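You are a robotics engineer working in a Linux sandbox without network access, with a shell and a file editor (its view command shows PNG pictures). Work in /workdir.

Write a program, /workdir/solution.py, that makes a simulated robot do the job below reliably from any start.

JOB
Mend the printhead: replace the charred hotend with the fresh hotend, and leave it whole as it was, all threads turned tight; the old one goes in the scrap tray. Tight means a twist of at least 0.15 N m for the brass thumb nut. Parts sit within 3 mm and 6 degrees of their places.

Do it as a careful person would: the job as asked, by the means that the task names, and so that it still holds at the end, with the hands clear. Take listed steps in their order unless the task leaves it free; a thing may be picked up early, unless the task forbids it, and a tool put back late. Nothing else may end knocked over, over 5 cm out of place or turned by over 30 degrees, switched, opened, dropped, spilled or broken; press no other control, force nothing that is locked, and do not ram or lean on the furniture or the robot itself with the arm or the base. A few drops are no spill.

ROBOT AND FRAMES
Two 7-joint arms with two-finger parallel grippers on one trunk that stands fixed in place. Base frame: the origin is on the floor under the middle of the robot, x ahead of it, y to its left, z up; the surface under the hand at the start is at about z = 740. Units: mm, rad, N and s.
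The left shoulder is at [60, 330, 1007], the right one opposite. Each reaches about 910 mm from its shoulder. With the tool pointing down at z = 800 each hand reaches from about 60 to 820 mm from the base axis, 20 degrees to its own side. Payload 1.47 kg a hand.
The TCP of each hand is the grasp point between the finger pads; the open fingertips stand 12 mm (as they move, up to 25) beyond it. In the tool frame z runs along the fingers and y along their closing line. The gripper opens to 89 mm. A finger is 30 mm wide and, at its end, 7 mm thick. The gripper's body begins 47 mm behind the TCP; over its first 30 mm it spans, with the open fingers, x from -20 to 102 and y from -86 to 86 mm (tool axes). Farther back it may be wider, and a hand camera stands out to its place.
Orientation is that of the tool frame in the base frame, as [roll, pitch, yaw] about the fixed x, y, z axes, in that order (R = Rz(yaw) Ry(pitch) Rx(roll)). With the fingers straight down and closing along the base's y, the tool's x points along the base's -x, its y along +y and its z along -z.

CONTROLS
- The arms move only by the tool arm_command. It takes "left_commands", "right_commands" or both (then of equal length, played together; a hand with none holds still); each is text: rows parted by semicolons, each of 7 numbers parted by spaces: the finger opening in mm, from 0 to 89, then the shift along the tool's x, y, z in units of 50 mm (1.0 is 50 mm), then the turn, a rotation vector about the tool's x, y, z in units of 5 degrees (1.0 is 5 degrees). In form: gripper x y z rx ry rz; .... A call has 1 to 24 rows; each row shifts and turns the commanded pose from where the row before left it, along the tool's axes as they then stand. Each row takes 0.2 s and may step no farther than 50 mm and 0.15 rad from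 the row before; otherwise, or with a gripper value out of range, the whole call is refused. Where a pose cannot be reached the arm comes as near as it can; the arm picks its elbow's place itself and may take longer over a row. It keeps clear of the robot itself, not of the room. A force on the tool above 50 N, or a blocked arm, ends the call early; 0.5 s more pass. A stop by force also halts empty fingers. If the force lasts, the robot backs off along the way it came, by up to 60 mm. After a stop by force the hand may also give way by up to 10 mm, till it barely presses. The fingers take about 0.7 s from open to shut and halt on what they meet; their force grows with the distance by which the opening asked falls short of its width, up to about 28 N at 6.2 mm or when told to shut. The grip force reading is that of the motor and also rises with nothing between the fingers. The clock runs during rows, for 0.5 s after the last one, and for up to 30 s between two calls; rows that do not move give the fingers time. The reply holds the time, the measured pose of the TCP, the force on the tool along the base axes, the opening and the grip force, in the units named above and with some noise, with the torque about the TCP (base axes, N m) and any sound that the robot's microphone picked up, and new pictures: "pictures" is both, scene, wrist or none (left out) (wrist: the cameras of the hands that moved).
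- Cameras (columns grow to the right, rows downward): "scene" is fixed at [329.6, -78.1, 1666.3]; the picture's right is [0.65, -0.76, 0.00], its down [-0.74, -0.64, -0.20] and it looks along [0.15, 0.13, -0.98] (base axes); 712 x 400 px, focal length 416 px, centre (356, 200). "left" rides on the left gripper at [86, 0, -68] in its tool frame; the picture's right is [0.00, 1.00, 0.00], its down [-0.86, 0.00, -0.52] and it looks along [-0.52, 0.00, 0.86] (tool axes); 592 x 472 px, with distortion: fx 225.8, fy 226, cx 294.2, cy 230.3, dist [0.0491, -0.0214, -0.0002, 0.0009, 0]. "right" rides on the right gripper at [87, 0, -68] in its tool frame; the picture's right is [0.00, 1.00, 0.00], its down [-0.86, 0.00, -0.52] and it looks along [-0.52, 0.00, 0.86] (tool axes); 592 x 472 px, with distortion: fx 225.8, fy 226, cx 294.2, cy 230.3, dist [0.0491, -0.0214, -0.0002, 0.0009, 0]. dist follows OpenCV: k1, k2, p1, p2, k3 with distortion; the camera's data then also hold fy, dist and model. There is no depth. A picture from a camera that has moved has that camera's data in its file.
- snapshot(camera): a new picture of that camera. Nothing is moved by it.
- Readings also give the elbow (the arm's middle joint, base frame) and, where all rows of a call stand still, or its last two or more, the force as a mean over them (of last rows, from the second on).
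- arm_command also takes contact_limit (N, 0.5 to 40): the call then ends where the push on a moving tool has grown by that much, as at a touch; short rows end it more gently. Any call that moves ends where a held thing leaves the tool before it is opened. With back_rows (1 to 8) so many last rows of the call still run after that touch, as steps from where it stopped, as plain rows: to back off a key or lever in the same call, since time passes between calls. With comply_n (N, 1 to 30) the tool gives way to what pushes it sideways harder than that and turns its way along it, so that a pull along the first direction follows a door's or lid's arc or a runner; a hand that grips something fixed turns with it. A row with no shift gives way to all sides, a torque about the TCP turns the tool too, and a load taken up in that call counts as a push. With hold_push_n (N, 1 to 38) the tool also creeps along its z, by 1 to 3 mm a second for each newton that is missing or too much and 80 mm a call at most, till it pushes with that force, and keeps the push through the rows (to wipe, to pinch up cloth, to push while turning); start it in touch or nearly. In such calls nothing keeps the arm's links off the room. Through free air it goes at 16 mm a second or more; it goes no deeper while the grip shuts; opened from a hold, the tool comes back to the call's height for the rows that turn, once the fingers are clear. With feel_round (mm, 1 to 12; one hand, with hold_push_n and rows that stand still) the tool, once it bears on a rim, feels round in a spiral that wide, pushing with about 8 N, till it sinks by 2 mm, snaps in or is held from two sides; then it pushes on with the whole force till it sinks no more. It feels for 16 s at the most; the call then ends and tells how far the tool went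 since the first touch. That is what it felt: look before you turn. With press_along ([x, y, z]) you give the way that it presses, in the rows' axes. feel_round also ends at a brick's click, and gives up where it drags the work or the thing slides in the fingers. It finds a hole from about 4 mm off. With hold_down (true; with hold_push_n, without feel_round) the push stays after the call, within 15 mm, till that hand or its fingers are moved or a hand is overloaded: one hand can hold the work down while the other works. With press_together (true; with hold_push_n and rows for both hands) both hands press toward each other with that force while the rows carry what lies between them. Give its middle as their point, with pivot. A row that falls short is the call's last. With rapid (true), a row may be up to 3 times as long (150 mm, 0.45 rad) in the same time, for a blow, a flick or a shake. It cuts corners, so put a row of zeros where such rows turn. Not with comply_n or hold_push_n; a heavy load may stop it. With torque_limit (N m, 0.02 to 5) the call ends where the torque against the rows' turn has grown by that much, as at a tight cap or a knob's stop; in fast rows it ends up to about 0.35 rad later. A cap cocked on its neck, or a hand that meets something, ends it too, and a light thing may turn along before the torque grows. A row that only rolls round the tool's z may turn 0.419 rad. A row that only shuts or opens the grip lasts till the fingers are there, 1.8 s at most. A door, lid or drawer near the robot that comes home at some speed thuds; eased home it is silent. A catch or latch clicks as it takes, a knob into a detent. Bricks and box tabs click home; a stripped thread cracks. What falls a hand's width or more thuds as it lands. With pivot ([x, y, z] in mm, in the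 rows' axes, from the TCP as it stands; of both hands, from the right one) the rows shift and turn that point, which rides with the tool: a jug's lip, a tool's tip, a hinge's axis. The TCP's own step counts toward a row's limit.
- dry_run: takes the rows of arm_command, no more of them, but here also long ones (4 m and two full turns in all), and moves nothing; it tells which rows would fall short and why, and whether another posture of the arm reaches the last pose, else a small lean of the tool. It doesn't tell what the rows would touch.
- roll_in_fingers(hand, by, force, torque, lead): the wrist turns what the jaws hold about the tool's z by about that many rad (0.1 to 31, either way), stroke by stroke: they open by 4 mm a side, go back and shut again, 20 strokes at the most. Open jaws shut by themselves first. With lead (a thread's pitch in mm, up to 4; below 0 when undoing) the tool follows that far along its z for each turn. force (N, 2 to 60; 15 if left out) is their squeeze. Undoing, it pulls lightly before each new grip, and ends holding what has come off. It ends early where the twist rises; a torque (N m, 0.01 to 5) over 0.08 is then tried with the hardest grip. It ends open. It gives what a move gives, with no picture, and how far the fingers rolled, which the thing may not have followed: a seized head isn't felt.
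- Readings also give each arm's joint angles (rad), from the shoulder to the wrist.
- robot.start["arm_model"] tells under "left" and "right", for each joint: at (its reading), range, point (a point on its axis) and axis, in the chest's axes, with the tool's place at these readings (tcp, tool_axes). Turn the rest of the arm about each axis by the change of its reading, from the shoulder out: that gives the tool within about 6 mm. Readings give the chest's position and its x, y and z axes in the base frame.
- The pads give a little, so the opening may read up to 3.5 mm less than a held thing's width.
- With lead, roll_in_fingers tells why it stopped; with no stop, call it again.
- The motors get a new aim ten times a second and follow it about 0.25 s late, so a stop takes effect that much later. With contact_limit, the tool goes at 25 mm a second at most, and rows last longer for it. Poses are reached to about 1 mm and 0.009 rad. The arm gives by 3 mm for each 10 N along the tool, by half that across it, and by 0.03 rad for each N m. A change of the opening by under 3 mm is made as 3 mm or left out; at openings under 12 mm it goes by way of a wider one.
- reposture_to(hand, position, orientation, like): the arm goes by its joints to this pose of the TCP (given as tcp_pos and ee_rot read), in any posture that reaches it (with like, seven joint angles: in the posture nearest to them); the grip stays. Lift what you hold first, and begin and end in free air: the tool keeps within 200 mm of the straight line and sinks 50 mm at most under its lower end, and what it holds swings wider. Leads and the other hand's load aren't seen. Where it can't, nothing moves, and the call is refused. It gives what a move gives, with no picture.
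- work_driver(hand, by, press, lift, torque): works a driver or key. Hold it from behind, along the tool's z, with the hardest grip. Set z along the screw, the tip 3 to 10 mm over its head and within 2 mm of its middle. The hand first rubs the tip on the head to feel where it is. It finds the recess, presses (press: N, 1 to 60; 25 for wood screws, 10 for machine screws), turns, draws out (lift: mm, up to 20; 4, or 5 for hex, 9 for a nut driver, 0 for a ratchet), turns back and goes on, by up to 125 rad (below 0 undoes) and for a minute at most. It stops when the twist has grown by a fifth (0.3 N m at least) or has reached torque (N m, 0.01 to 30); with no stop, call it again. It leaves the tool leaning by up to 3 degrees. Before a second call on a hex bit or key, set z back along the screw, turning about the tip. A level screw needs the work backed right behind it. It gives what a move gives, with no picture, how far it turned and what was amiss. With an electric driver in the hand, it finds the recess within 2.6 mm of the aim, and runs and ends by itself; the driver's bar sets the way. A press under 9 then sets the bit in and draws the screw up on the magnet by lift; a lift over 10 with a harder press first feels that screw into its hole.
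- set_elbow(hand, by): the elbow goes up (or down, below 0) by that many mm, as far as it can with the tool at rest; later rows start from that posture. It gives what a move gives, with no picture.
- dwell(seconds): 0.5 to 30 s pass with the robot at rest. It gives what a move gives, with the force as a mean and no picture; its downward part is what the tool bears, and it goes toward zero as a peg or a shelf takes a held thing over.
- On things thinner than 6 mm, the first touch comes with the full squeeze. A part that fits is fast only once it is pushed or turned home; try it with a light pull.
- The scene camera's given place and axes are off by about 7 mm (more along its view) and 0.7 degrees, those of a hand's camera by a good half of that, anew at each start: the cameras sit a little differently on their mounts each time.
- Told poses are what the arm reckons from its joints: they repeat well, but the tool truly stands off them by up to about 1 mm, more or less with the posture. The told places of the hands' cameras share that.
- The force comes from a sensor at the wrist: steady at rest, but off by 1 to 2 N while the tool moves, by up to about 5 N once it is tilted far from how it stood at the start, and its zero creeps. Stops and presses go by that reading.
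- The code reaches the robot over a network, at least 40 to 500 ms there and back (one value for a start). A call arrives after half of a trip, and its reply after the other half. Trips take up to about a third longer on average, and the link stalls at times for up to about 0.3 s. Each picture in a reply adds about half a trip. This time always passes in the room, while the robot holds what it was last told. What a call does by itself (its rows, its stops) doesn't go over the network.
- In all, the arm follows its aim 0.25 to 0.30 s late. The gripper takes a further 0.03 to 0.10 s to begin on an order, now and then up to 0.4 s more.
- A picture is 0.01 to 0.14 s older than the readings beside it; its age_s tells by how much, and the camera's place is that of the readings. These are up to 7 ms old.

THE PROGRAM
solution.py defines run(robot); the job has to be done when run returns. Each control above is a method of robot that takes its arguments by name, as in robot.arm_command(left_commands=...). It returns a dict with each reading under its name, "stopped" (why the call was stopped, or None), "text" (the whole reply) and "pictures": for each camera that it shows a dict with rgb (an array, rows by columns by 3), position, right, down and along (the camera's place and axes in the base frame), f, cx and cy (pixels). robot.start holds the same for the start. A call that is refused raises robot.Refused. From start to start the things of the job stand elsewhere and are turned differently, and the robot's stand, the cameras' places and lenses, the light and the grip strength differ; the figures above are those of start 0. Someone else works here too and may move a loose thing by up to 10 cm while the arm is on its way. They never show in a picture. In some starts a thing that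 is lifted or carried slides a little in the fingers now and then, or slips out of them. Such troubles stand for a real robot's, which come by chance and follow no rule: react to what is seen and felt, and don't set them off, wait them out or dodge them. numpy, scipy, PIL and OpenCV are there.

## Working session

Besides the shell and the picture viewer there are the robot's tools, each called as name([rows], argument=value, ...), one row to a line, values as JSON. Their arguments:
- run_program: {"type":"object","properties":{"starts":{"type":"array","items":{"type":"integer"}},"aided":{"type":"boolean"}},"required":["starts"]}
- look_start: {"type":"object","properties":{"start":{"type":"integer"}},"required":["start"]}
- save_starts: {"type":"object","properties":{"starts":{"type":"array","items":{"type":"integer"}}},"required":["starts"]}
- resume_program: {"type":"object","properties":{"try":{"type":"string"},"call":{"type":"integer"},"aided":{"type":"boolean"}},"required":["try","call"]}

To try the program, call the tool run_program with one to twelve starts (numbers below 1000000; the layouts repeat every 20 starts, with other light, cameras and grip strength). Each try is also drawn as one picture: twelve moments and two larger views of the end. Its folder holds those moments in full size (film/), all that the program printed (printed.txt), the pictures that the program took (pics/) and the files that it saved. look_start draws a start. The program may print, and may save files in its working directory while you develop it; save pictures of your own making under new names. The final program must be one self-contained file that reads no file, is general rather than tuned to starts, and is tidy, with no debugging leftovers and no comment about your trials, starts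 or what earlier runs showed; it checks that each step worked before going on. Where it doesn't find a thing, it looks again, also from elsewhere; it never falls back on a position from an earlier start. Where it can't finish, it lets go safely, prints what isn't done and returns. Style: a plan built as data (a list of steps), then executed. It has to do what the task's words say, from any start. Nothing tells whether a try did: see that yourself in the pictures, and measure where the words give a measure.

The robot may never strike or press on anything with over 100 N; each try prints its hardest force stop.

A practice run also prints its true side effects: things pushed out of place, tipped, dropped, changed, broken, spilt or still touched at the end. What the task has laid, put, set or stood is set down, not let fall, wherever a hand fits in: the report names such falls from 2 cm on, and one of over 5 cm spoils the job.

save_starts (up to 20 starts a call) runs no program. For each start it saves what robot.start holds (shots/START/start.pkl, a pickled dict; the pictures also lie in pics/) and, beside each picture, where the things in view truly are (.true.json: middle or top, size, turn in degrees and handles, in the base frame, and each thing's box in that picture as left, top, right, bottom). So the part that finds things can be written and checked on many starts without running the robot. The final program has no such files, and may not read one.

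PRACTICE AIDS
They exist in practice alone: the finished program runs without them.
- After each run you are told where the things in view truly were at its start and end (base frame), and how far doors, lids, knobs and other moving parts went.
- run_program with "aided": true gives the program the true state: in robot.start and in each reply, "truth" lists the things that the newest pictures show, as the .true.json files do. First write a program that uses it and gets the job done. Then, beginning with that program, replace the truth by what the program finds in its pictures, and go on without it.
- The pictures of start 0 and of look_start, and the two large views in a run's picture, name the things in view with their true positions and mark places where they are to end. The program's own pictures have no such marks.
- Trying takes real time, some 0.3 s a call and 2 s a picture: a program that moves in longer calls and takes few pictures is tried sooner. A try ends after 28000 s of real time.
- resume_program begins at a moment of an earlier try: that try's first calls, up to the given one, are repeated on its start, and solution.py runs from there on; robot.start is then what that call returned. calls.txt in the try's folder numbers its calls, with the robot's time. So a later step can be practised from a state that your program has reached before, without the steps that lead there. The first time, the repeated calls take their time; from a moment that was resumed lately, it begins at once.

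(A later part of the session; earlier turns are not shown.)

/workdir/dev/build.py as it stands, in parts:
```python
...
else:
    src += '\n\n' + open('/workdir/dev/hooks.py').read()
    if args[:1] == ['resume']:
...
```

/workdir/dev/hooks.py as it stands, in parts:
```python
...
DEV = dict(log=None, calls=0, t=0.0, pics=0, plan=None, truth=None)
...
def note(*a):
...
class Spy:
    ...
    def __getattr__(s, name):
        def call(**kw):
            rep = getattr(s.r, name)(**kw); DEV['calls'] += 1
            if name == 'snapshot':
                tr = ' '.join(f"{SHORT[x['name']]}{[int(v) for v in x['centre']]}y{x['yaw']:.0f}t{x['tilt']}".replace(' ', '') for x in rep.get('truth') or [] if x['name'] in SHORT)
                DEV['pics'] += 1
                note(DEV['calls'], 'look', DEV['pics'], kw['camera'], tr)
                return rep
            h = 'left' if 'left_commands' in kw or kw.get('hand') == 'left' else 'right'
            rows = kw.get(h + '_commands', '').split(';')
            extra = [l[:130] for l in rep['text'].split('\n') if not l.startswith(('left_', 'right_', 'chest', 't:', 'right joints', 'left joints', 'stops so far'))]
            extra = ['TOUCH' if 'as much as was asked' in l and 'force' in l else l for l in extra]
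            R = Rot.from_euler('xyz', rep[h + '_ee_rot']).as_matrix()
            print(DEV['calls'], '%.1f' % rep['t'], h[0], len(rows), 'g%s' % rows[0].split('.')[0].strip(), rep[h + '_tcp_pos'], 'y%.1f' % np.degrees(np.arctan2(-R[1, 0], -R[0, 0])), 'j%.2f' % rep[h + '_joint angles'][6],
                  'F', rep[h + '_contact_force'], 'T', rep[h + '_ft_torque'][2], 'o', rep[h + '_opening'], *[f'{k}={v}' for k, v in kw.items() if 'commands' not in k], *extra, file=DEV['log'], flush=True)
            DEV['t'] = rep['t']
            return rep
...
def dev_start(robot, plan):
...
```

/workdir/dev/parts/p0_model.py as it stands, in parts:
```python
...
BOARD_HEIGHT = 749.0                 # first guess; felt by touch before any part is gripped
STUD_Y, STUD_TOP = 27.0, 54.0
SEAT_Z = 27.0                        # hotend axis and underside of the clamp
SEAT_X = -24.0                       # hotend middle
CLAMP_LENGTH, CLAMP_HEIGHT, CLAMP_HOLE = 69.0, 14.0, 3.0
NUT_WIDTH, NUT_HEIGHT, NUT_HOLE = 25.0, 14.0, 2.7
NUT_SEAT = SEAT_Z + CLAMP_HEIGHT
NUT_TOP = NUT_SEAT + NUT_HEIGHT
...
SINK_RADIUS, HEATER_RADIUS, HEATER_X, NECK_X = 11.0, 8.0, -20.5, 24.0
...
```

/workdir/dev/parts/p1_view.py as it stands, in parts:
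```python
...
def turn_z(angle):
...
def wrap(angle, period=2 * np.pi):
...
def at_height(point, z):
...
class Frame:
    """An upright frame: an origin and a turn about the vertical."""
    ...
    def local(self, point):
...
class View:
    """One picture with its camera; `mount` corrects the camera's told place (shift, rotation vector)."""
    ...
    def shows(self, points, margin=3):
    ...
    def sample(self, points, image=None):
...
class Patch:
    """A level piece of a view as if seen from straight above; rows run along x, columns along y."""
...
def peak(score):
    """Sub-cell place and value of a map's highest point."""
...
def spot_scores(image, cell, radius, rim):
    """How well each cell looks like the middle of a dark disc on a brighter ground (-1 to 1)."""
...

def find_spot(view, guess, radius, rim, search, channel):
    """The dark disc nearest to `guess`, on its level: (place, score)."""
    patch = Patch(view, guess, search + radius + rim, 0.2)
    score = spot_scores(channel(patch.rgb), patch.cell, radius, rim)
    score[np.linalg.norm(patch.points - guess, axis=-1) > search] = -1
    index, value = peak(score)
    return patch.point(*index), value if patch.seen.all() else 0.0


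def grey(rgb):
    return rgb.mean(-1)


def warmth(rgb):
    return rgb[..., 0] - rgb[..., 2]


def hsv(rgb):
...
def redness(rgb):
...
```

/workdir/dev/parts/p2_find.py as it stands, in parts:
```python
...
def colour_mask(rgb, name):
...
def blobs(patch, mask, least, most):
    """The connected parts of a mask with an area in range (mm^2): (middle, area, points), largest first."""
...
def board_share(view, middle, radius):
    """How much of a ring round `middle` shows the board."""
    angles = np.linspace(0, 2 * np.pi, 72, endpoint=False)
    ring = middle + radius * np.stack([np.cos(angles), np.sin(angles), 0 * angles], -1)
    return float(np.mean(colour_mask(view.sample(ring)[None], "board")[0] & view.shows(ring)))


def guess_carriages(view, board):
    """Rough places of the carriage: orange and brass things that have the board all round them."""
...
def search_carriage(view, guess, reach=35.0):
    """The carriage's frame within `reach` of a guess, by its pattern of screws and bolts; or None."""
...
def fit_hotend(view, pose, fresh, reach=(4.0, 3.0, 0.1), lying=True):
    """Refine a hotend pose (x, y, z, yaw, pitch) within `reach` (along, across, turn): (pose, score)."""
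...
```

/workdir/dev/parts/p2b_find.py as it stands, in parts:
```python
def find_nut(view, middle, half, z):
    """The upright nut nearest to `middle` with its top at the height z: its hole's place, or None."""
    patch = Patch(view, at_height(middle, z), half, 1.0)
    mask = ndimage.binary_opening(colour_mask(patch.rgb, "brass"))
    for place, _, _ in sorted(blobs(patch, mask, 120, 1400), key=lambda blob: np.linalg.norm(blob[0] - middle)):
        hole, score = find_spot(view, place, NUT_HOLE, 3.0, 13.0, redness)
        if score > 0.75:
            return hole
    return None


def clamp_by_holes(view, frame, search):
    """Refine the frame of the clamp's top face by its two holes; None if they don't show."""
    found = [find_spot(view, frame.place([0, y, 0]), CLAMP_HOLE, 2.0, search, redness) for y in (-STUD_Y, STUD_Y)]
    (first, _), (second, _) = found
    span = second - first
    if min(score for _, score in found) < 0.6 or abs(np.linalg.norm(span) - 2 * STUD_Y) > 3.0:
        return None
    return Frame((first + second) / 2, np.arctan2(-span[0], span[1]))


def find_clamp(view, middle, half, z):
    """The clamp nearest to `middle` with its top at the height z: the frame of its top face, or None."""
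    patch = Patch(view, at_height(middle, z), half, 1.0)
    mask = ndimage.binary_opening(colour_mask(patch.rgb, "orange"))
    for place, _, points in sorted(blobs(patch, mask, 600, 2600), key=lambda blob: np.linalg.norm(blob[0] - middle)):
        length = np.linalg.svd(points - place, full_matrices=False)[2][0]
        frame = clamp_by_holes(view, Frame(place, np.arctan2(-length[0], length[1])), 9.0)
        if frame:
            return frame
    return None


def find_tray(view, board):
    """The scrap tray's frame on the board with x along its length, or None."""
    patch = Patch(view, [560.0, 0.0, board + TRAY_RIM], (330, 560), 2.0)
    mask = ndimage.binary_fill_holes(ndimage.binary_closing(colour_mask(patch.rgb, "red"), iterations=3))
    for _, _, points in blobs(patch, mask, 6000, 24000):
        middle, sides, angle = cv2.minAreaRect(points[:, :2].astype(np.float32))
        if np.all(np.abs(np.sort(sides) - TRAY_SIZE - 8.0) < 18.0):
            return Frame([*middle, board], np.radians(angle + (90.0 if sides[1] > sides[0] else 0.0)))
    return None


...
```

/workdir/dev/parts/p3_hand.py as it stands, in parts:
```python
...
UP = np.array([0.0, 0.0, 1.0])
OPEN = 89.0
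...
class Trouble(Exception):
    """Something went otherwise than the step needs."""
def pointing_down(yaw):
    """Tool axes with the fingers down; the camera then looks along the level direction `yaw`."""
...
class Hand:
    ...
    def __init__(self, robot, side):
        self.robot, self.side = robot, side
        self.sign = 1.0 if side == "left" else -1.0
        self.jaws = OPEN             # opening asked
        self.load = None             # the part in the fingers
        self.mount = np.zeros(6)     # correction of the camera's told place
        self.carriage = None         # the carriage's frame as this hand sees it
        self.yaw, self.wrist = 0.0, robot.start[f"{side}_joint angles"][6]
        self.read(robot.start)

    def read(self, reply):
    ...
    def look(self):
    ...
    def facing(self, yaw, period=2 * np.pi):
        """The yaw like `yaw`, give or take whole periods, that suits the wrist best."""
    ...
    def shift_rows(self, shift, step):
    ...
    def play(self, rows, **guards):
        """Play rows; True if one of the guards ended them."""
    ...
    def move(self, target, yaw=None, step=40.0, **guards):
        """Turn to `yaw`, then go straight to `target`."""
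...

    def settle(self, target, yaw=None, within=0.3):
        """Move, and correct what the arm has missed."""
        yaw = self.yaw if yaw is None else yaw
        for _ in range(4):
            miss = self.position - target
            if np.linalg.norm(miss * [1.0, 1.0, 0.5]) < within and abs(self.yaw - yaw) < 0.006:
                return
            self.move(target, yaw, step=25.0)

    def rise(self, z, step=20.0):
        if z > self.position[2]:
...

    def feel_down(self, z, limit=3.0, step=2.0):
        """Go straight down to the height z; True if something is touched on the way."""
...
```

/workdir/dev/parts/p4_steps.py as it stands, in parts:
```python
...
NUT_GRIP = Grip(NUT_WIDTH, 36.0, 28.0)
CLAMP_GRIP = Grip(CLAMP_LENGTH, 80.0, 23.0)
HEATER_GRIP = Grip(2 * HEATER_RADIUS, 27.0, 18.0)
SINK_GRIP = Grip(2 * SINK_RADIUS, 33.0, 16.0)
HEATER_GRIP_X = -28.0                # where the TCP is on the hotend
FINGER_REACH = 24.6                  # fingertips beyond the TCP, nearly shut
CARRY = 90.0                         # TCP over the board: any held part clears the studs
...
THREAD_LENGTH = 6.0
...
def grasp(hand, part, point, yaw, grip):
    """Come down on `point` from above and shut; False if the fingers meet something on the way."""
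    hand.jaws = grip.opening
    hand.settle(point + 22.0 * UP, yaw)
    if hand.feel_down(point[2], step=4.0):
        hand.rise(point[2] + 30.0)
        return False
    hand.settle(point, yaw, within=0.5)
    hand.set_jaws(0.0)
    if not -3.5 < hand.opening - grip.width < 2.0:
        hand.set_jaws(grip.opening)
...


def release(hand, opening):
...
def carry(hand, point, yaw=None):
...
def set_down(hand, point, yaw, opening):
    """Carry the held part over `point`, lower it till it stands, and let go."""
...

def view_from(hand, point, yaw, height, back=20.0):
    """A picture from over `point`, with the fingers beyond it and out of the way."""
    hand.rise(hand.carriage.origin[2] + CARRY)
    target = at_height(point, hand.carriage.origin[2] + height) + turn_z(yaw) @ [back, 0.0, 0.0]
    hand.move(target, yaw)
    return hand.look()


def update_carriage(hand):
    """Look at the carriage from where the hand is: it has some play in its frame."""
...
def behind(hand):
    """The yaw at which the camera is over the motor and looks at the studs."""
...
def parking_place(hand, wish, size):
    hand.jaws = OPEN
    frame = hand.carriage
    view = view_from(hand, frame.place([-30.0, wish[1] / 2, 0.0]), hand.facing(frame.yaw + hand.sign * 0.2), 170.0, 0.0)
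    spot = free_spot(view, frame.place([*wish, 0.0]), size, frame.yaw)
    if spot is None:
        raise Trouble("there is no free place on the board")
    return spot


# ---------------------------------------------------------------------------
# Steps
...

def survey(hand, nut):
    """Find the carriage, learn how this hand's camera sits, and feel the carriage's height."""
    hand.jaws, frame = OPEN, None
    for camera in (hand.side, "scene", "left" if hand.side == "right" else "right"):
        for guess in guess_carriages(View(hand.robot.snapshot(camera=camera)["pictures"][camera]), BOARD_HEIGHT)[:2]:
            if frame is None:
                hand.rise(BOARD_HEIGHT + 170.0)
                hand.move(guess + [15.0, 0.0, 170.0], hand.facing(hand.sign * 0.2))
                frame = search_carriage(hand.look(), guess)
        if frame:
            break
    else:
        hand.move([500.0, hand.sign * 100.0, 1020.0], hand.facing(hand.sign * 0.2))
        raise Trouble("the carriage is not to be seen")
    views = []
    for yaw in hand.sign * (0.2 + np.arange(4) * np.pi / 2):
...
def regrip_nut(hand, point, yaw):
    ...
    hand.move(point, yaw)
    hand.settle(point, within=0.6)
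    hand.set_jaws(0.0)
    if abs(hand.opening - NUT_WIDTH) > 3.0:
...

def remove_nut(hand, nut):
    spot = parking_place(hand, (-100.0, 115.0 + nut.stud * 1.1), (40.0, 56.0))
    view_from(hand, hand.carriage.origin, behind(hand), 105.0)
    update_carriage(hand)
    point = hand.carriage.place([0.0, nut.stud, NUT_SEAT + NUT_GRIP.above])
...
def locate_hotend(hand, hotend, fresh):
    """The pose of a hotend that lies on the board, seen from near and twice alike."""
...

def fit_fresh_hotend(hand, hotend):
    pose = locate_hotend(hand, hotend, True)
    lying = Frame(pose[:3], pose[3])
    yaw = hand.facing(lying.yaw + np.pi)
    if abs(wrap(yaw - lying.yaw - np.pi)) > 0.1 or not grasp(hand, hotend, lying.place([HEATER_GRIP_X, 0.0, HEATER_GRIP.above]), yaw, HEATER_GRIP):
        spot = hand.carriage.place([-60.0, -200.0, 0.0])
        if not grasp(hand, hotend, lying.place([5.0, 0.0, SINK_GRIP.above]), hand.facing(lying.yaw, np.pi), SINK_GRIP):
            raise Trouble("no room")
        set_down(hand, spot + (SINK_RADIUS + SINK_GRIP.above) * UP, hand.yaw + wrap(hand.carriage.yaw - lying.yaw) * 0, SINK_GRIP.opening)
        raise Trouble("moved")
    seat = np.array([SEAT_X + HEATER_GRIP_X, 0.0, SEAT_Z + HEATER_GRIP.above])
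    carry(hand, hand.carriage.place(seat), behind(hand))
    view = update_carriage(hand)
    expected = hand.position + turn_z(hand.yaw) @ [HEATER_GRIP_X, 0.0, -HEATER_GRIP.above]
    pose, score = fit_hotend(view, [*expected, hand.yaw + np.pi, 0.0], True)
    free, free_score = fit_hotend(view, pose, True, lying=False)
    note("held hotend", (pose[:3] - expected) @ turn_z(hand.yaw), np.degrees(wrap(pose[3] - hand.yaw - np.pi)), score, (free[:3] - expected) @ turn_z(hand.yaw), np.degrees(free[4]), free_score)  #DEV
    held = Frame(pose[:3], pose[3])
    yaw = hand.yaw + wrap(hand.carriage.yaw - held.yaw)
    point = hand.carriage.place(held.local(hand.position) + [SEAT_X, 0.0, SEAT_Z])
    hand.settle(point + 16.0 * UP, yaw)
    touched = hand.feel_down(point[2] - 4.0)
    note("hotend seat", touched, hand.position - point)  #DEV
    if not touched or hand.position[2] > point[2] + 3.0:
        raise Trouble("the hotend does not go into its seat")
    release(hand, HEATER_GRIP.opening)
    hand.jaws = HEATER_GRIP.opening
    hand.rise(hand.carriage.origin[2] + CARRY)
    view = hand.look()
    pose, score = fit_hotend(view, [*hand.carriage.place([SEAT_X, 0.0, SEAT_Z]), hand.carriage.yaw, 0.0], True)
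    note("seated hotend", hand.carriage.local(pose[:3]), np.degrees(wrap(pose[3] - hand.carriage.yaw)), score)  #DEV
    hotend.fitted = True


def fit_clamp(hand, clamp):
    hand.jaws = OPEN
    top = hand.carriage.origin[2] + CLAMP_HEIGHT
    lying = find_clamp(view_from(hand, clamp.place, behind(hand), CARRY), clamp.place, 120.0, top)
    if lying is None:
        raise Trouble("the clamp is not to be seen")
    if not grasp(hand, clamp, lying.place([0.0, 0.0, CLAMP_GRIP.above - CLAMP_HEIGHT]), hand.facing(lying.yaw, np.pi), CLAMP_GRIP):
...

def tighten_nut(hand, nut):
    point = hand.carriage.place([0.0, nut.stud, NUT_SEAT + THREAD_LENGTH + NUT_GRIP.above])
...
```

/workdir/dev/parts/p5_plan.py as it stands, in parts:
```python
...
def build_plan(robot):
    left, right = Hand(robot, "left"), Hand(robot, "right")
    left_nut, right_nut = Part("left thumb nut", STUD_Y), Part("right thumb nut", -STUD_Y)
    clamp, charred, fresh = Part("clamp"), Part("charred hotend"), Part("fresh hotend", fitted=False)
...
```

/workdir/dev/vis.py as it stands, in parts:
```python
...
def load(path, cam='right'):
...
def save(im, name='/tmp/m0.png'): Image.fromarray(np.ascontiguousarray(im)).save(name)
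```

```bash
cd /workdir/dev; cat >> env.py <<'E'
def pics(run):
    return sorted(glob.glob(f'/workdir/runs/{run}/pics/*.png'))
def loadpic(f):
    d=json.load(open(f[:-4]+'.json')); d['rgb']=np.array(Image.open(f).convert('RGB')); return d
def state(run,index=-1):
    L=[eval(l) for l in open(f'/workdir/runs/{run}/states.txt')]
    return L[-1] if index==-1 else [s for s in L if s['index']==index][0]
E
cat > /tmp/t1.py <<'E'
exec(open('/workdir/dev/env.py').read())
F=[pics(f'007_start{s}')[-1] for s in (0,4,2,12)]
print(F); print(open(F[0][:-4]+'.json').read()[:600])
ims=[loadpic(f)['rgb'] for f in F]
save(np.vstack([np.hstack(ims[:2]),np.hstack(ims[2:])]))
E
python3 /tmp/t1.py; sed -n '/STEP 9/,$p' ../runs/007_start2/log.txt | cut -c1-120 | tail -9;  sed -n '/STEP 9/,$p' ../runs/007_start12/log.txt | cut -c1-120 | tail -15; tail -3 ../runs/007_start2/calls.txt
```

```text
['/workdir/runs/007_start0/pics/229_right.png', '/workdir/runs/007_start4/pics/213_right.png', '/workdir/runs/007_start2/pics/220_right.png', '/workdir/runs/007_start12/pics/233_right.png']
{"position": [573.8, 16.6, 904.9], "right": [-0.0029, -1.0, 0.002], "down": [-0.8569, 0.0035, 0.5155], "along": [-0.5155, -0.0002, -0.8569], "f": 225.8, "cx": 294.2, "cy": 230.3, "fy": 226.0, "dist": [0.0491, -0.0214, -0.0002, 0.0009, 0], "model": "radial", "age_s": 0.052}
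# 185 look 28 right fresh[516,-31,820]y-90t1 clamp[441,-30,756]y-90t0 nut[441,115,756]y-107t0 nut[440,53,756]y-121t0 cha
# held hotend [0.5  0.25 0.  ] 0.516 0.643 [0.05 0.25 0.35] -1.375 0.65
186 319.7 r 2 g0 [488.4, -31.5, 810.1] y179.9 j-0.18 F [0.2, 0.1, 0.2] T 0.0 o 15.2
187 320.6 r 1 g0 [488.9, -30.8, 810.5] y179.4 j-0.17 F [0.2, -0.1, 0.3] T 0.02 o 15.2
188 321.5 r 1 g0 [488.6, -30.8, 810.2] y179.4 j-0.17 F [0.1, 0.0, 0.2] T 0.01 o 15.2
189 322.4 r 1 g0 [487.2, -31.5, 810.3] y179.4 j-0.17 F [0.0, -0.1, 0.2] T -0.01 o 15.2
190 324.8 r 10 g0 [487.5, -30.9, 798.4] y179.3 j-0.17 F [0.1, 0.1, 0.2] T 0.0 o 15.2 contact_limit=3.0 TOUCH
# hotend seat True [-0.9   0.23  4.1 ]
# TROUBLE the hotend does not go into its seat
# held hotend [-0.65  0.2   0.  ] 0.63 0.537 [ 2.4   0.13 -3.05] 2.406 0.558
185 379.8 r 2 g0 [538.2, 19.7, 810.8] y179.3 j1.12 F [0.2, 0.7, 0.1] T 0.0 o 15.5
186 381.1 r 1 g0 [538.5, 19.7, 810.9] y179.3 j1.12 F [0.0, 0.6, 0.2] T 0.0 o 15.5
187 382.3 r 1 g0 [537.2, 20.3, 809.9] y179.8 j1.12 F [0.1, 0.5, 0.4] T 0.0 o 15.5
188 383.5 r 1 g0 [538.3, 20.6, 811.0] y179.3 j1.12 F [0.0, 0.6, 0.3] T 0.0 o 15.5
189 386.7 r 11 g0 [538.6, 19.9, 794.5] y179.3 j1.16 F [-0.4, 0.5, 0.7] T 0.0 o 15.2 contact_limit=3.0 TOUCH
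# hotend seat True [ 0.58 -0.24  0.1 ]
190 388.1 r 1 g27 [538.5, 19.9, 794.5] y179.3 j1.16 F [-0.2, 0.5, 0.5] T 0.0 o 27.2
191 389.7 r 3 g27 [538.3, 20.3, 839.9] y179.3 j1.13 F [0.2, 0.6, 0.4] T -0.01 o 27.2
# 192 look 29 right fresh[566,20,776]y-90t0 clamp[490,20,756]y-90t0 nut[488,163,756]y-122t0 nut[493,106,756]y-142t0 char
# seated hotend [-24.05   0.35  27.  ] -1.547 0.517
# STEP 10 put the clamp back after call 192 t 389.7
193 391.9 r 2 g89 [469.9, 19.6, 839.4] y-179.8 j1.24 F [-0.2, 0.3, 0.7] T -0.01 o 88.8
# 194 look 30 right fresh[566,20,776]y-90t0 clamp[490,20,756]y-90t0 nut[488,163,756]y-122t0 nut[493,106,756]y-142t0 char
# TROUBLE the clamp is not to be seen
188 321.5 s arm_command
189 322.4 s arm_command
190 324.8 s arm_command
```

View /tmp/m0.png

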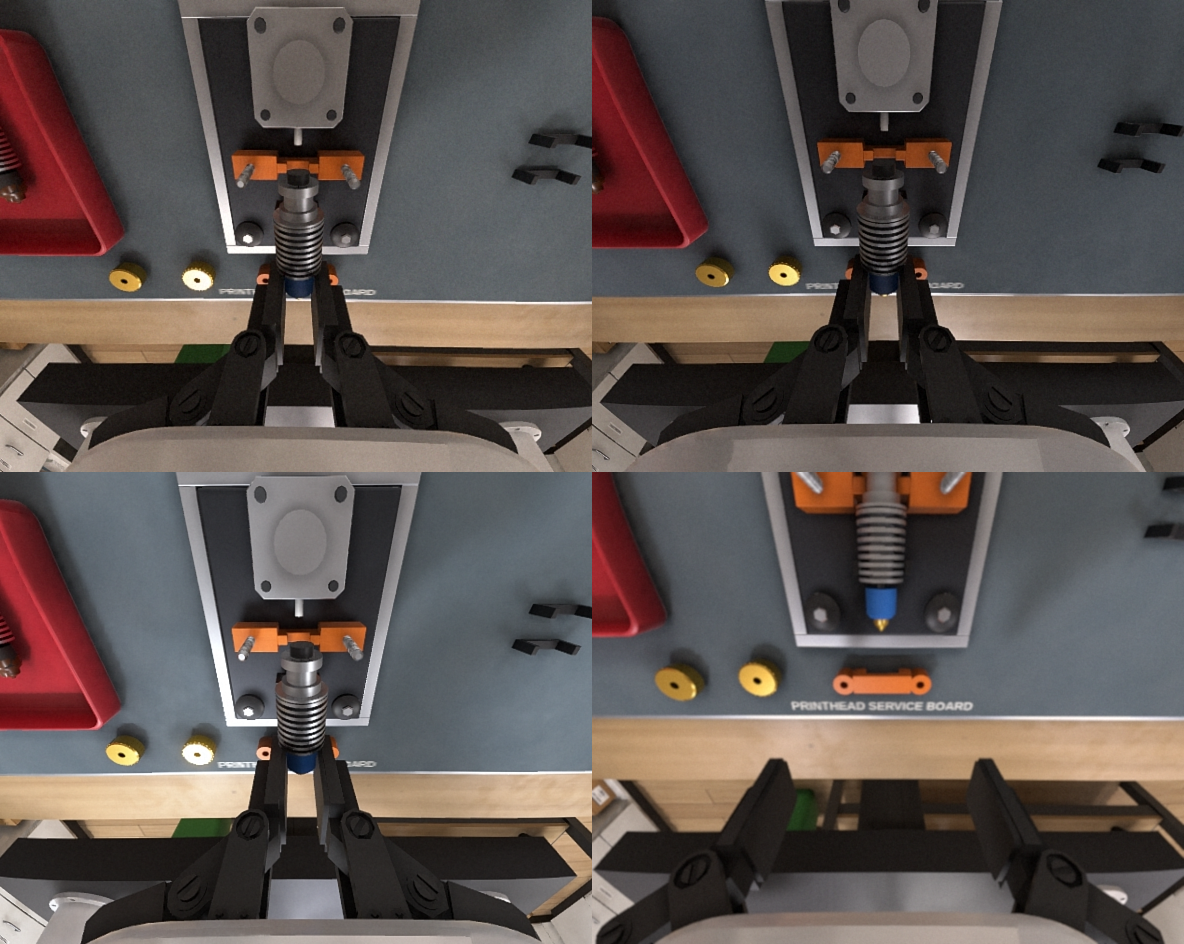

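```bash
cd /workdir/dev; cat > /tmp/x1.py <<'E'
def run(robot):
    plan = dev_start(robot, build_plan(robot))
    h = plan[1].hand
    rng = np.random.default_rng(0)
    base = np.array([500., 0, 930])
    for strat in 'ABC':
        for k in range(5):
            tgt = base + np.r_[rng.uniform(-40, 60, 2), 0]
            h.move(tgt + 30 * UP, -np.pi)
            errs = []
            for z in (22, 17, 12, 8, 4, 0):
                p = tgt + z * UP
                if strat == 'A' or z == 22: h.move(p, -np.pi, step=5.)
                elif strat == 'B': h.play(h.shift_rows(p - h.position, 5.))
                else: h.play(h.shift_rows((p - h.position) * [.6, .6, 1], 2.))
                errs.append(np.round((h.position - p)[:2], 1).tolist())
            note('RES', strat, errs, np.degrees(Rot.from_matrix(h.axes @ pointing_down(-np.pi).T).as_rotvec()))
E
python3 build.py extra=/tmp/x1.py
cat > /tmp/t1.py <<'E'
exec(open('/workdir/dev/env.py').read())
f=pics('007_start12')[-1]; st=state('007_start12')
v=View(loadpic(f),np.array(st['hands']['right']['mount'])); top=st['hands']['right']['carriage'][0][2]+14
print(st['hands'])
patch = Patch(v, [490,20,top], 120, 1.0)
mask = ndimage.binary_opening(colour_mask(patch.rgb, "orange"))
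print([(b[0],b[1]) for b in blobs(patch,mask,100,5000)])
print([find_spot(v,np.array([490,y,top]),3,2,9,redness) for y in (-7,47)])
print([x[118:123,120] for x in hsv(patch.rgb)])
E
python3 /tmp/t1.py
```

```text
998 lines
{'left': {'mount': [0.7310692798676727, -2.7162205212503525, -3.9742099189697218, -0.007585333935034134, -0.003381173009024116, -0.002094601712151913], 'carriage': ([589.4206180054802, 20.037654910913602, 749.6], 0.0043394446284340076), 'yaw': 1.5725926535897936, 'wrist': -1.218, 'jaws': 27.0}, 'right': {'mount': [1.8748628006943355, -4.673543082465964, -3.2150017415665406, 0.002020652589034402, 0.005869025410596862, 0.0030966572550620505], 'carriage': ([590.6640184914268, 19.707546356181503, 749.4], 0.0015856301861139543), 'yaw': -3.1535926535897936, 'wrist': 1.131, 'jaws': 27.0}}
[(array([494.36,   9.71, 763.4 ]), np.float64(654.0)), (array([590.07,  44.18, 763.4 ]), np.float64(335.0)), (array([590.67,  -5.23, 763.4 ]), np.float64(309.0))]
[(array([491.  ,  -7.29, 763.4 ]), 0.9257295727729797), (array([490.9 ,  46.74, 763.4 ]), 0.9182665944099426)]
[array([20.27, 20.99, 20.8 , 20.51, 21.21], dtype=float32), array([0.7 , 0.7 , 0.71, 0.7 , 0.7 ], dtype=float32), array([0.9 , 0.9 , 0.91, 0.9 , 0.9 ], dtype=float32)]
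```

run_program(starts=[0,12], aided=true)

```text
start 0: the program ran to its end; ended at 121 s after 105 calls; force stops 0; side effects: none; picture: runs/008_start0/film.png
truly, at the start (base frame, mm): fresh hotend middle [492.0, -155.0, 760.0], turned -132.0 degrees; hotend clamp middle [540.0, 20.0, 783.0], turned -90.0 degrees; brass thumb nut middle [540.0, 47.0, 797.0], turned -90.0 degrees; brass thumb nut middle [540.0, -7.0, 797.0], turned -90.0 degrees; charred hotend middle [516.0, 20.0, 776.0], turned -90.0 degrees; scrap top [540.0, 210.0, 753.0], turned -90.0 degrees; scrap tray middle [540.0, 210.0, 761.0], turned -90.0 degrees; printhead carriage middle [540.0, 20.0, 776.0], turned -90.0 degrees; printhead service board middle [540.0, 20.0, 752.0], turned -90.0 degrees; printhead leaflet middle [805.0, 20.0, 873.0], turned -90.0 degrees
truly, at the end (base frame, mm): fresh hotend middle [492.0, -155.0, 760.0], turned -132.0 degrees; hotend clamp middle [540.0, 20.0, 783.0], turned -90.0 degrees; brass thumb nut middle [540.0, 47.0, 797.0], turned -90.0 degrees; brass thumb nut middle [540.0, -7.0, 797.0], turned -90.0 degrees; charred hotend middle [516.0, 20.0, 776.0], turned -90.0 degrees; scrap top [540.0, 210.0, 753.0], turned -90.0 degrees; printhead carriage middle [540.0, 20.0, 776.0], turned -90.0 degrees; printhead service board middle [540.0, 20.0, 752.0], turned -90.0 degrees; scrap tray middle [540.0, 210.0, 761.0], turned -90.0 degrees; printhead leaflet middle [805.0, 20.0, 873.0], turned -90.0 degrees

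start 12: the program ran to its end; ended at 148 s after 105 calls; force stops 0; side effects: none; picture: runs/008_start12/film.png
truly, at the start (base frame, mm): fresh hotend middle [515.0, -195.0, 760.0], turned -55.0 degrees; hotend clamp middle [590.0, 20.0, 783.0], turned -90.0 degrees; brass thumb nut middle [590.0, 47.0, 797.0], turned -90.0 degrees; brass thumb nut middle [590.0, -7.0, 797.0], turned -90.0 degrees; charred hotend middle [566.0, 20.0, 776.0], turned -90.0 degrees; scrap top [590.0, 210.0, 753.0], turned -90.0 degrees; scrap tray middle [590.0, 210.0, 761.0], turned -90.0 degrees; printhead carriage middle [590.0, 20.0, 776.0], turned -90.0 degrees; printhead service board middle [590.0, 20.0, 752.0], turned -90.0 degrees
truly, at the end (base frame, mm): fresh hotend middle [515.0, -195.0, 760.0], turned -55.0 degrees; hotend clamp middle [590.0, 20.0, 783.0], turned -90.0 degrees; brass thumb nut middle [590.0, 47.0, 797.0], turned -90.0 degrees; brass thumb nut middle [590.0, -7.0, 797.0], turned -90.0 degrees; charred hotend middle [566.0, 20.0, 776.0], turned -90.0 degrees; scrap top [590.0, 210.0, 753.0], turned -90.0 degrees; printhead carriage middle [590.0, 20.0, 776.0], turned -90.0 degrees; printhead service board middle [590.0, 20.0, 752.0], turned -90.0 degrees; scrap tray middle [590.0, 210.0, 761.0], turned -90.0 degrees; printhead leaflet middle [855.0, 20.0, 873.0], turned -90.0 degrees
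```

```bash
cd /workdir/runs; grep RES 008_start0/log.txt 008_start12/log.txt -h | tr -d ',' | cut -c6-
```

```text
 A [[-0.2 1.0] [0.1 0.5] [-0.7 -0.7] [0.3 0.2] [-0.1 -0.3] [0.2 0.4]] [-0.09 -0.17 -0.  ]
 A [[-0.5 0.1] [-0.4 0.2] [0.3 -0.7] [0.0 0.0] [0.2 0.6] [-0.7 -0.4]] [-0.03 -0.23 -0.  ]
 A [[0.9 0.2] [-0.8 0.4] [0.3 -0.4] [0.3 0.1] [-0.3 0.2] [-0.1 0.1]] [ 0.21 -0.   -0.11]
 A [[0.5 -0.0] [-0.4 -0.0] [0.1 -0.8] [-0.2 0.2] [0.0 0.2] [0.2 -0.0]] [0.21 0.12 0.52]
 A [[0.4 1.2] [0.2 -0.5] [-0.4 0.5] [-0.3 0.1] [0.2 -0.3] [0.2 -0.2]] [ 0.21  0.23 -0.  ]
 B [[-0.3 -2.0] [0.2 0.7] [0.0 -0.6] [-0.4 0.5] [0.5 -0.4] [-0.1 0.5]] [0.03 0.23 0.29]
 B [[0.3 0.3] [-0.1 -0.8] [-0.1 0.3] [-0.0 -0.1] [-0.0 -0.7] [0.2 0.5]] [-0.44  0.   -0.23]
 B [[-0.5 0.4] [0.4 -0.8] [0.2 0.4] [-0.6 0.1] [0.6 0.1] [-0.2 -0.3]] [0.21 0.11 0.11]
 B [[0.2 -0.0] [0.2 0.1] [-0.1 0.3] [-0.2 -0.2] [0.2 -0.2] [-0.4 0.6]] [0.15 0.11 0.11]
 B [[0.1 0.2] [0.4 -0.5] [-0.2 0.1] [0.2 -0.4] [-0.1 -0.6] [0.1 0.7]] [-0.26 -0.17  0.11]
 C [[0.2 0.3] [-0.1 -0.7] [-0.1 -0.2] [0.2 0.1] [-0.0 0.3] [0.1 0.5]] [-0.09 -0.    0.11]
 C [[0.4 -0.1] [0.0 0.5] [0.2 0.4] [-0.2 -0.1] [-0.4 -0.0] [-0.1 -0.0]] [-0.21 -0.    0.11]
 C [[-0.2 -0.2] [-0.1 0.1] [-0.0 -0.2] [-0.2 -0.3] [-0.2 -0.2] [0.3 0.0]] [-0.21 -0.    0.11]
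 C [[0.3 0.3] [0.3 0.2] [-0.4 -0.5] [0.3 -0.2] [0.4 -0.5] [0.6 -0.2]] [ 0.21  0.29 -0.4 ]
 C [[0.3 -0.4] [0.2 0.4] [-0.4 0.5] [0.4 0.1] [-0.1 -0.4] [-0.1 -0.5]] [-0.21  0.11  0.23]
 A [[-0.2 -0.3] [0.8 -0.1] [-0.5 0.1] [-0.2 0.2] [0.2 0.1] [0.3 -0.1]] [-0.03  0.11  0.  ]
 A [[0.6 0.3] [-0.2 -1.0] [-0.3 0.4] [0.7 -0.5] [-0.7 0.8] [-0.4 -0.9]] [-0.02  0.11 -0.11]
 A [[-0.7 0.5] [1.0 -0.2] [0.2 -0.3] [-0.4 0.7] [-0.0 -0.6] [-0.2 0.7]] [ 0.09 -0.   -0.11]
 A [[0.7 -0.0] [-0.4 -0.3] [0.0 -0.1] [0.8 -0.2] [-0.7 -0.0] [0.1 0.3]] [0.02 0.11 0.11]
 A [[-0.1 -1.0] [0.5 0.8] [-0.9 0.1] [0.7 -0.6] [-0.4 0.2] [0.0 -0.4]] [-0.38  0.11  0.17]
 B [[0.2 -1.1] [-0.2 0.0] [-0.1 0.4] [0.3 -0.8] [0.0 0.4] [0.0 0.2]] [ 0.21 -0.17 -0.11]
 B [[-0.2 0.4] [0.3 0.4] [0.5 -0.8] [0.2 0.7] [-0.2 -0.8] [0.1 0.3]] [-0.38  0.23 -0.11]
 B [[0.3 -0.1] [0.4 -0.1] [-1.1 0.9] [0.6 -0.7] [0.3 -0.2] [-1.2 0.6]] [ 0.21 -0.17 -0.11]
 B [[0.4 -0.0] [-0.4 -0.2] [-0.2 -0.0] [-0.3 -0.1] [1.1 0.5] [-1.0 -0.4]] [ 0.09  0.17 -0.17]
 B [[0.7 0.1] [-0.7 -0.2] [-0.7 -0.3] [0.5 0.0] [0.0 -0.1] [0.5 0.0]] [0.09 0.23 0.29]
 C [[-0.1 -0.1] [-0.1 0.2] [0.5 0.6] [0.4 0.5] [-0.0 -0.4] [-0.6 -0.4]] [ 0.09  0.23 -0.17]
 C [[-0.1 0.1] [0.3 -0.4] [0.4 -0.3] [0.1 0.5] [-0.8 0.4] [-0.4 -0.7]] [ 0.32 -0.34  0.29]
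 C [[0.5 0.0] [0.4 0.1] [-0.2 0.1] [-0.2 0.0] [-0.1 0.2] [0.4 0.4]] [-0.26 -0.23 -0.17]
 C [[-0.2 0.5] [-0.5 -0.3] [0.4 -0.1] [0.6 0.2] [-0.1 0.2] [0.1 -0.2]] [-0.02  0.4  -0.23]
 C [[-0.4 0.3] [0.8 0.2] [-0.3 0.1] [-0.3 0.1] [-0.2 -0.0] [0.1 0.2]] [0.09 0.   0.29]
```

```bash
cd /workdir/dev; python3 - <<'E'
import re
def sub(p, a, b, new):
    s=open(p).read(); i=s.index(a); j=s.index(b,i) if b else len(s)
    open(p,'w').write(s[:i]+new+s[j:])
def rep(p, old, new):
    s=open(p).read(); assert s.count(old)==1,(old,s.count(old)); open(p,'w').write(s.replace(old,new))
sub('parts/p1_view.py','def find_spot','def grey','''def find_spot(view, guess, radius, rim, search, channel):
    """The best dark disc within `search` of a guess, on its level: (place, score)."""
    patch = Patch(view, guess, search + radius + rim, 0.2)
    score = spot_scores(channel(patch.rgb), patch.cell, radius, rim)
    whole = ndimage.minimum_filter(patch.seen, int(2 * radius / patch.cell))
    score[(np.linalg.norm(patch.points - guess, axis=-1) > search) | ~whole] = -1
    index, value = peak(score)
    return patch.point(*index), value


def dark_spots(patch, radius, rim, least):
    """All places in a patch that look like a hole of that radius in a warm or bright face."""
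    score = spot_scores(redness(patch.rgb), patch.cell, radius, rim) * patch.seen
    return patch.points[(score > least) & (score == ndimage.maximum_filter(score, 9))]


''')
sub('parts/p2b_find.py','def find_nut','def clamp_by_holes','''def ring(middle, radius, count=36):
    angles = np.linspace(0, 2 * np.pi, count, endpoint=False)
    return middle + radius * np.stack([np.cos(angles), np.sin(angles), 0 * angles], -1)


def find_nut(view, middle, half, z):
    """The upright nut nearest to `middle` with its top at the height z: its hole's place, or None."""
    patch = Patch(view, at_height(middle, z), half, 0.6)
    brass = colour_mask(patch.rgb, "brass")
    for place in sorted(dark_spots(patch, NUT_HOLE, 5.0, 0.7), key=lambda place: np.linalg.norm(place - middle)):
        face, rim, beyond = (redness(view.sample(ring(place, radius))) for radius in (6.0, 10.5, 15.5))
        near = np.linalg.norm(patch.points - place, axis=-1) < 20.0
        if rim.min() > 0.6 * np.median(face) > np.percentile(beyond, 15) and brass[near].mean() > 0.04:
            return find_spot(view, place, NUT_HOLE, 3.0, 1.5, redness)[0]
    return None


''')
sub('parts/p2b_find.py','def find_clamp','def find_tray','''def find_clamp(view, middle, half, z):
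    """The clamp nearest to `middle` with its top at the height z: the frame of its top face, or None."""
    patch = Patch(view, at_height(middle, z), half, 0.6)
    holes = dark_spots(patch, CLAMP_HOLE, 2.5, 0.7)
    pairs = [(first, second) for k, first in enumerate(holes) for second in holes[:k]
             if abs(np.linalg.norm(second - first) - 2 * STUD_Y) < 2.5]
    for first, second in sorted(pairs, key=lambda pair: np.linalg.norm(sum(pair) / 2 - middle)):
        bar = view.sample(first + np.linspace(0.15, 0.85, 20)[:, None] * (second - first))
        if redness(bar).min() > 0.7 * redness(bar).max() and np.median(warmth(bar)) > 0.15 * redness(bar).max():
            span = second - first
            return clamp_by_holes(view, Frame((first + second) / 2, np.arctan2(-span[0], span[1])), 1.5)
    return None


''')
rep('parts/p2_find.py','''    angles = np.linspace(0, 2 * np.pi, 72, endpoint=False)
    ring = middle + radius * np.stack([np.cos(angles), np.sin(angles), 0 * angles], -1)
    return float(np.mean(colour_mask(view.sample(ring)[None], "board")[0] & view.shows(ring)))''','''    points = ring(middle, radius, 72)
    return float(np.mean(colour_mask(view.sample(points)[None], "board")[0] & view.shows(points)))''')
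sub('parts/p3_hand.py','    def settle','    def rise','''    def line_up(self, target, yaw):
        """Come onto `target` from just above.  Half of each miss is corrected: the rest is scatter."""
        self.move(target + 7.5 * UP, yaw, step=25.0)
        for height in (5.0, 2.5, 0.0):
            self.move(at_height((target + self.position) / 2, target[2] + height), (yaw + self.yaw) / 2)

''')
p='parts/p4_steps.py'
rep(p,'''    hand.settle(point + 22.0 * UP, yaw)
''','''    hand.line_up(point + 18.0 * UP, yaw)
''')
rep(p,'''    hand.settle(point, yaw, within=0.5)
''','')
rep(p,'''    hand.settle(point, within=0.6)
''','')
rep(p,'''def view_from(hand, point, yaw, height, back=20.0):
    """A picture from over `point`, with the fingers beyond it and out of the way."""
    hand.rise(hand.carriage.origin[2] + CARRY)
    target = at_height(point, hand.carriage.origin[2] + height) + turn_z(yaw) @ [back, 0.0, 0.0]
    hand.move(target, yaw)
    return hand.look()
''','''def hover(hand, point, yaw, height, beyond=20.0):
    """Go over `point`, with the fingers `beyond` it and so out of the camera's way."""
    hand.rise(hand.carriage.origin[2] + CARRY)
    hand.move(at_height(point, hand.carriage.origin[2] + height) + turn_z(yaw) @ [beyond, 0.0, 0.0], yaw)


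def view_from(hand, point, yaw, height, beyond=20.0):
    hover(hand, point, yaw, height, beyond)
    return hand.look()


def insert(hand, point, yaw, entry, offsets):
    """Lower the held part to `point`; where it catches `entry` mm above, try again a little aside."""
    for offset in offsets:
        hand.line_up(point + turn_z(yaw) @ [*offset, entry + 2.0], yaw)
        touched = hand.feel_down(point[2] - 4.0, step=1.5)
        note("insert", hand.load.name, offset, touched, (hand.position - point) @ turn_z(yaw))  #DEV
        if touched and hand.position[2] < point[2] + 2.5:
            return
        hand.rise(point[2] + entry + 4.0)
    raise Trouble(f"the {hand.load.name} does not go into its place")
''')
s=open(p).read().replace('    view_from(hand, hand.carriage.origin, behind(hand), 105.0)\n','    hover(hand, hand.carriage.origin, behind(hand), 105.0)\n'); open(p,'w').write(s)
rep(p,'''    hand.jaws, frame = OPEN, None
    for camera in (hand.side, "scene", "left" if hand.side == "right" else "right"):
        for guess in guess_carriages(View(hand.robot.snapshot(camera=camera)["pictures"][camera]), BOARD_HEIGHT)[:2]:
            if frame is None:
                hand.rise(BOARD_HEIGHT + 170.0)
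                hand.move(guess + [15.0, 0.0, 170.0], hand.facing(hand.sign * 0.2))
                frame = search_carriage(hand.look(), guess)
        if frame:
            break
    else:
        hand.move([500.0, hand.sign * 100.0, 1020.0], hand.facing(hand.sign * 0.2))
        raise Trouble("the carriage is not to be seen")
''','''    hand.jaws = OPEN
    hand.rise(BOARD_HEIGHT + 170.0)
    for guess in carriage_guesses(hand, nut):
        hand.move(guess + [15.0, 0.0, 170.0], hand.facing(hand.sign * 0.2))
        frame = search_carriage(hand.look(), guess)
        if frame:
            break
    else:
        raise Trouble("the carriage is not to be seen")
''')
rep(p,'def survey(hand, nut):','''def carriage_guesses(hand, nut):
    """Where the carriage may be: by what is known, then by looks from more and more places."""
    if hand.partner.carriage:
        yield hand.partner.carriage.origin
    yield from guess_carriages(hand.look(), BOARD_HEIGHT)[:2]
    yield from guess_carriages(View(hand.robot.snapshot(camera="scene")["pictures"]["scene"]), BOARD_HEIGHT)[:2]
    for x, y in ((520.0, 0.0), (600.0, hand.sign * 150.0), (400.0, 0.0)):
        hand.move([x, y, 1020.0], hand.facing(hand.sign * 0.2))
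        yield from guess_carriages(hand.look(), BOARD_HEIGHT)[:2]


def survey(hand, nut):''')
sub(p,'def fit_fresh_hotend','def tighten_nut','''def fit_fresh_hotend(hand, hotend):
    pose = locate_hotend(hand, hotend, True)
    lying = Frame(pose[:3], pose[3])
    yaw = hand.facing(lying.yaw + np.pi)
    if abs(wrap(yaw - lying.yaw - np.pi)) > 0.1 or not grasp(hand, hotend, lying.place([HEATER_GRIP_X, 0.0, HEATER_GRIP.above]), yaw, HEATER_GRIP):
        spot = parking_place(hand, (-60.0, -200.0), (70.0, 110.0))
        hover(hand, lying.origin, hand.facing(lying.yaw, np.pi), CARRY, 0.0)
        if not grasp(hand, hotend, lying.place([8.0, 0.0, SINK_GRIP.above]), hand.yaw, SINK_GRIP):
            raise Trouble("no room")
        set_down(hand, spot + (SINK_RADIUS + SINK_GRIP.above) * UP, hand.facing(hand.carriage.yaw + np.pi / 2, np.pi), SINK_GRIP.opening)
        raise Trouble("moved")
    carry(hand, hand.carriage.place([-25.0, 0.0, 0.0]), behind(hand))
    view = update_carriage(hand)
    expected = hand.position + turn_z(hand.yaw) @ [HEATER_GRIP_X, 0.0, -HEATER_GRIP.above]
    pose, score = fit_hotend(view, [*expected, hand.yaw + np.pi, 0.0], True)
    free, free_score = fit_hotend(view, pose, True, lying=False)
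    note("held hotend", (pose[:3] - expected) @ turn_z(hand.yaw), np.degrees(wrap(pose[3] - hand.yaw - np.pi)), score, (free[:3] - expected) @ turn_z(hand.yaw), np.degrees(free[4]), free_score)  #DEV
    held = Frame(pose[:3], pose[3])
    yaw = hand.yaw + wrap(hand.carriage.yaw - held.yaw)
    point = hand.carriage.place(held.local(hand.position) + [SEAT_X, 0.0, SEAT_Z])
    hand.move(at_height(point, hand.position[2]))
    insert(hand, point, yaw, 7.0, [(x, 0.0) for x in (0.0, 0.0, 0.7, -0.7, 1.4, -1.4, 2.2, -2.2)])
    release(hand, HEATER_GRIP.opening)
    hand.rise(hand.carriage.origin[2] + CARRY)
    view = hand.look()
    pose, score = fit_hotend(view, [*hand.carriage.place([SEAT_X, 0.0, SEAT_Z]), hand.carriage.yaw, 0.0], True)
    note("seated hotend", hand.carriage.local(pose[:3]), np.degrees(wrap(pose[3] - hand.carriage.yaw)), score)  #DEV
    note("hotend top", feel_top(hand, [0.0, 0.0, SEAT_Z + SINK_RADIUS]))  #DEV
    hotend.fitted = True


def feel_top(hand, local):
    """Touch a place on the carriage with the fingertips; returns by how much it stands too high."""
    point = hand.carriage.place(local) + FINGER_REACH * UP
    hand.jaws = 6.0
    hand.move(at_height(point, hand.carriage.origin[2] + CARRY), behind(hand))
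    hand.feel_down(point[2] + 8.0, step=5.0) or hand.feel_down(point[2] - 4.0)
    excess = hand.position[2] - point[2]
    hand.rise(hand.carriage.origin[2] + CARRY)
    return excess


ROUND_ABOUT = [(0.0, 0.0), (0.0, 0.0)] + [tuple(place[:2]) for radius in (0.9, 1.8) for place in ring(np.zeros(3), radius, 4)]


def fit_clamp(hand, clamp):
    hand.jaws = OPEN
    top = hand.carriage.origin[2] + CLAMP_HEIGHT
    lying = find_clamp(view_from(hand, clamp.place, behind(hand), CARRY), clamp.place, 120.0, top)
    if lying is None:
        raise Trouble("the clamp is not to be seen")
    if not grasp(hand, clamp, lying.place([0.0, 0.0, CLAMP_GRIP.above - CLAMP_HEIGHT]), hand.facing(lying.yaw, np.pi), CLAMP_GRIP):
        raise Trouble("the fingers do not get round the clamp")
    below = hand.position[2] - top
    carry(hand, hand.carriage.origin, behind(hand))
    view = update_carriage(hand)
    held = clamp_by_holes(view, Frame(hand.position - below * UP, hand.yaw), 5.0)
    if held is None:
        raise Trouble("the clamp sits askew in the fingers")
    note("held clamp", held.local(hand.position), np.degrees(wrap(held.yaw - hand.yaw)))  #DEV
    turn = wrap(hand.carriage.yaw - held.yaw, np.pi)
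    point = hand.carriage.place([0.0, 0.0, NUT_SEAT]) + turn_z(turn) @ (hand.position - held.origin)
    insert(hand, point, hand.yaw + turn, STUD_TOP - SEAT_Z + 1.0, ROUND_ABOUT)
    release(hand, CLAMP_GRIP.opening)
    hand.rise(hand.carriage.origin[2] + CARRY)
    note("clamp top", feel_top(hand, [0.0, 0.0, NUT_SEAT]))  #DEV
    clamp.fitted = True


def fit_nut(hand, nut):
    hand.jaws = OPEN
    top = hand.carriage.origin[2] + NUT_HEIGHT
    hole = find_nut(view_from(hand, nut.place, behind(hand), CARRY), nut.place, 120.0, top)
    if hole is None:
        raise Trouble(f"the {nut.name} is not to be seen")
    if not grasp(hand, nut, hole + (NUT_GRIP.above - NUT_HEIGHT) * UP, behind(hand), NUT_GRIP):
        raise Trouble(f"the fingers do not get round the {nut.name}")
    below = hand.position[2] - top
    carry(hand, hand.carriage.place([0.0, nut.stud, 0.0]), behind(hand))
    view = update_carriage(hand)
    hole, score = find_spot(view, hand.position - below * UP, NUT_HOLE, 3.0, 6.0, redness)
    note("held nut", (hole - hand.position) @ turn_z(hand.yaw), score)  #DEV
    point = hand.carriage.place([0.0, nut.stud, NUT_TOP + THREAD_LENGTH]) + hand.position - hole
    insert(hand, point, hand.yaw, STUD_TOP - NUT_SEAT - THREAD_LENGTH + 1.0, ROUND_ABOUT)
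    release(hand, NUT_GRIP.opening)
    nut.fitted = True


''')
rep('parts/p5_plan.py','''    left_nut, right_nut''','''    left.partner, right.partner = right, left
    left_nut, right_nut''')
rep('parts/p3_hand.py','''        self.jaws = OPEN  ''','''        self.partner = None          # the other hand
        self.jaws = OPEN  ''')
rep('hooks.py',"""                note(DEV['calls'], 'look', DEV['pics'], kw['camera'], tr)
""","""                note(DEV['calls'], 'look', kw['camera'], tr)
                h = [x.hand for x in DEV['plan'] if x.hand.side == kw['camera']]
                pic = dict(rep['pictures'][kw['camera']]); pic['rgb'] = np.asarray(pic['rgb'], np.uint8)
                extra = dict(mount=h[0].mount, carriage=h[0].carriage and (h[0].carriage.origin, h[0].carriage.yaw), tcp=h[0].position, yaw=h[0].yaw, axes=h[0].axes) if h else {}
                pickle.dump(dict(pic=pic, truth=rep.get('truth'), **extra), open('v%03d.pkl' % DEV['calls'], 'wb'))
""")
E
cat >> env.py <<'E'
def vw(run,n):
    d=pickle.load(open(f'/workdir/runs/{run}/v{n:03d}.pkl','rb')); d['view']=View(d['pic'],d.get('mount')); d['frame']=d.get('carriage') and Frame(*d['carriage']); return d
def looks(run): return [int(f[-7:-4]) for f in sorted(glob.glob(f'/workdir/runs/{run}/v*.pkl'))]
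E
cat > /tmp/t1.py <<'E'
exec(open('/workdir/dev/env.py').read())
for s in (0,2,4,12):
    f=pics(f'007_start{s}')[-1]; st=state(f'007_start{s}')
    v=View(loadpic(f),np.array(st['hands']['right']['mount'])); o=np.array(st['hands']['right']['carriage'][0]); t0=time.time()
    c=find_clamp(v,o+[-100,0,0],120,o[2]+14)
    print(s,c and (c.origin-o,c.yaw),[(lambda n: n is not None and n-o)(find_nut(v,o+[-100,y,0],120,o[2]+14)) for y in (0,85,145)],time.time()-t0)
E
python3 /tmp/t1.py; python3 build.py
```

```text
0 None [array([-99.24,  83.77,  14.  ]), array([-99.24,  83.77,  14.  ]), array([-99.86, 144.94,  14.  ])] 0.24433279037475586
2 None [array([-100.15,   83.76,   14.  ]), array([-100.15,   83.76,   14.  ]), array([-99.51, 145.17,  14.  ])] 0.2256608009338379
4 None [array([-100.27,   84.89,   14.  ]), array([-100.27,   84.89,   14.  ]), array([-100.87,  143.83,   14.  ])] 0.2262554168701172
12 (array([-99.72,   0.02,  14.  ]), 0.0018805356233508343) [array([-96.69,  86.32,  14.  ]), array([-96.69,  86.32,  14.  ]), array([-100.54,  143.23,   14.  ])] 0.2292320728302002
1022 lines
```

```bash
cd /workdir/dev; ls ../runs | sed 's/_.*//' | sort -u | tail -2; python3 build.py
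```

```text
007
008
1022 lines
```

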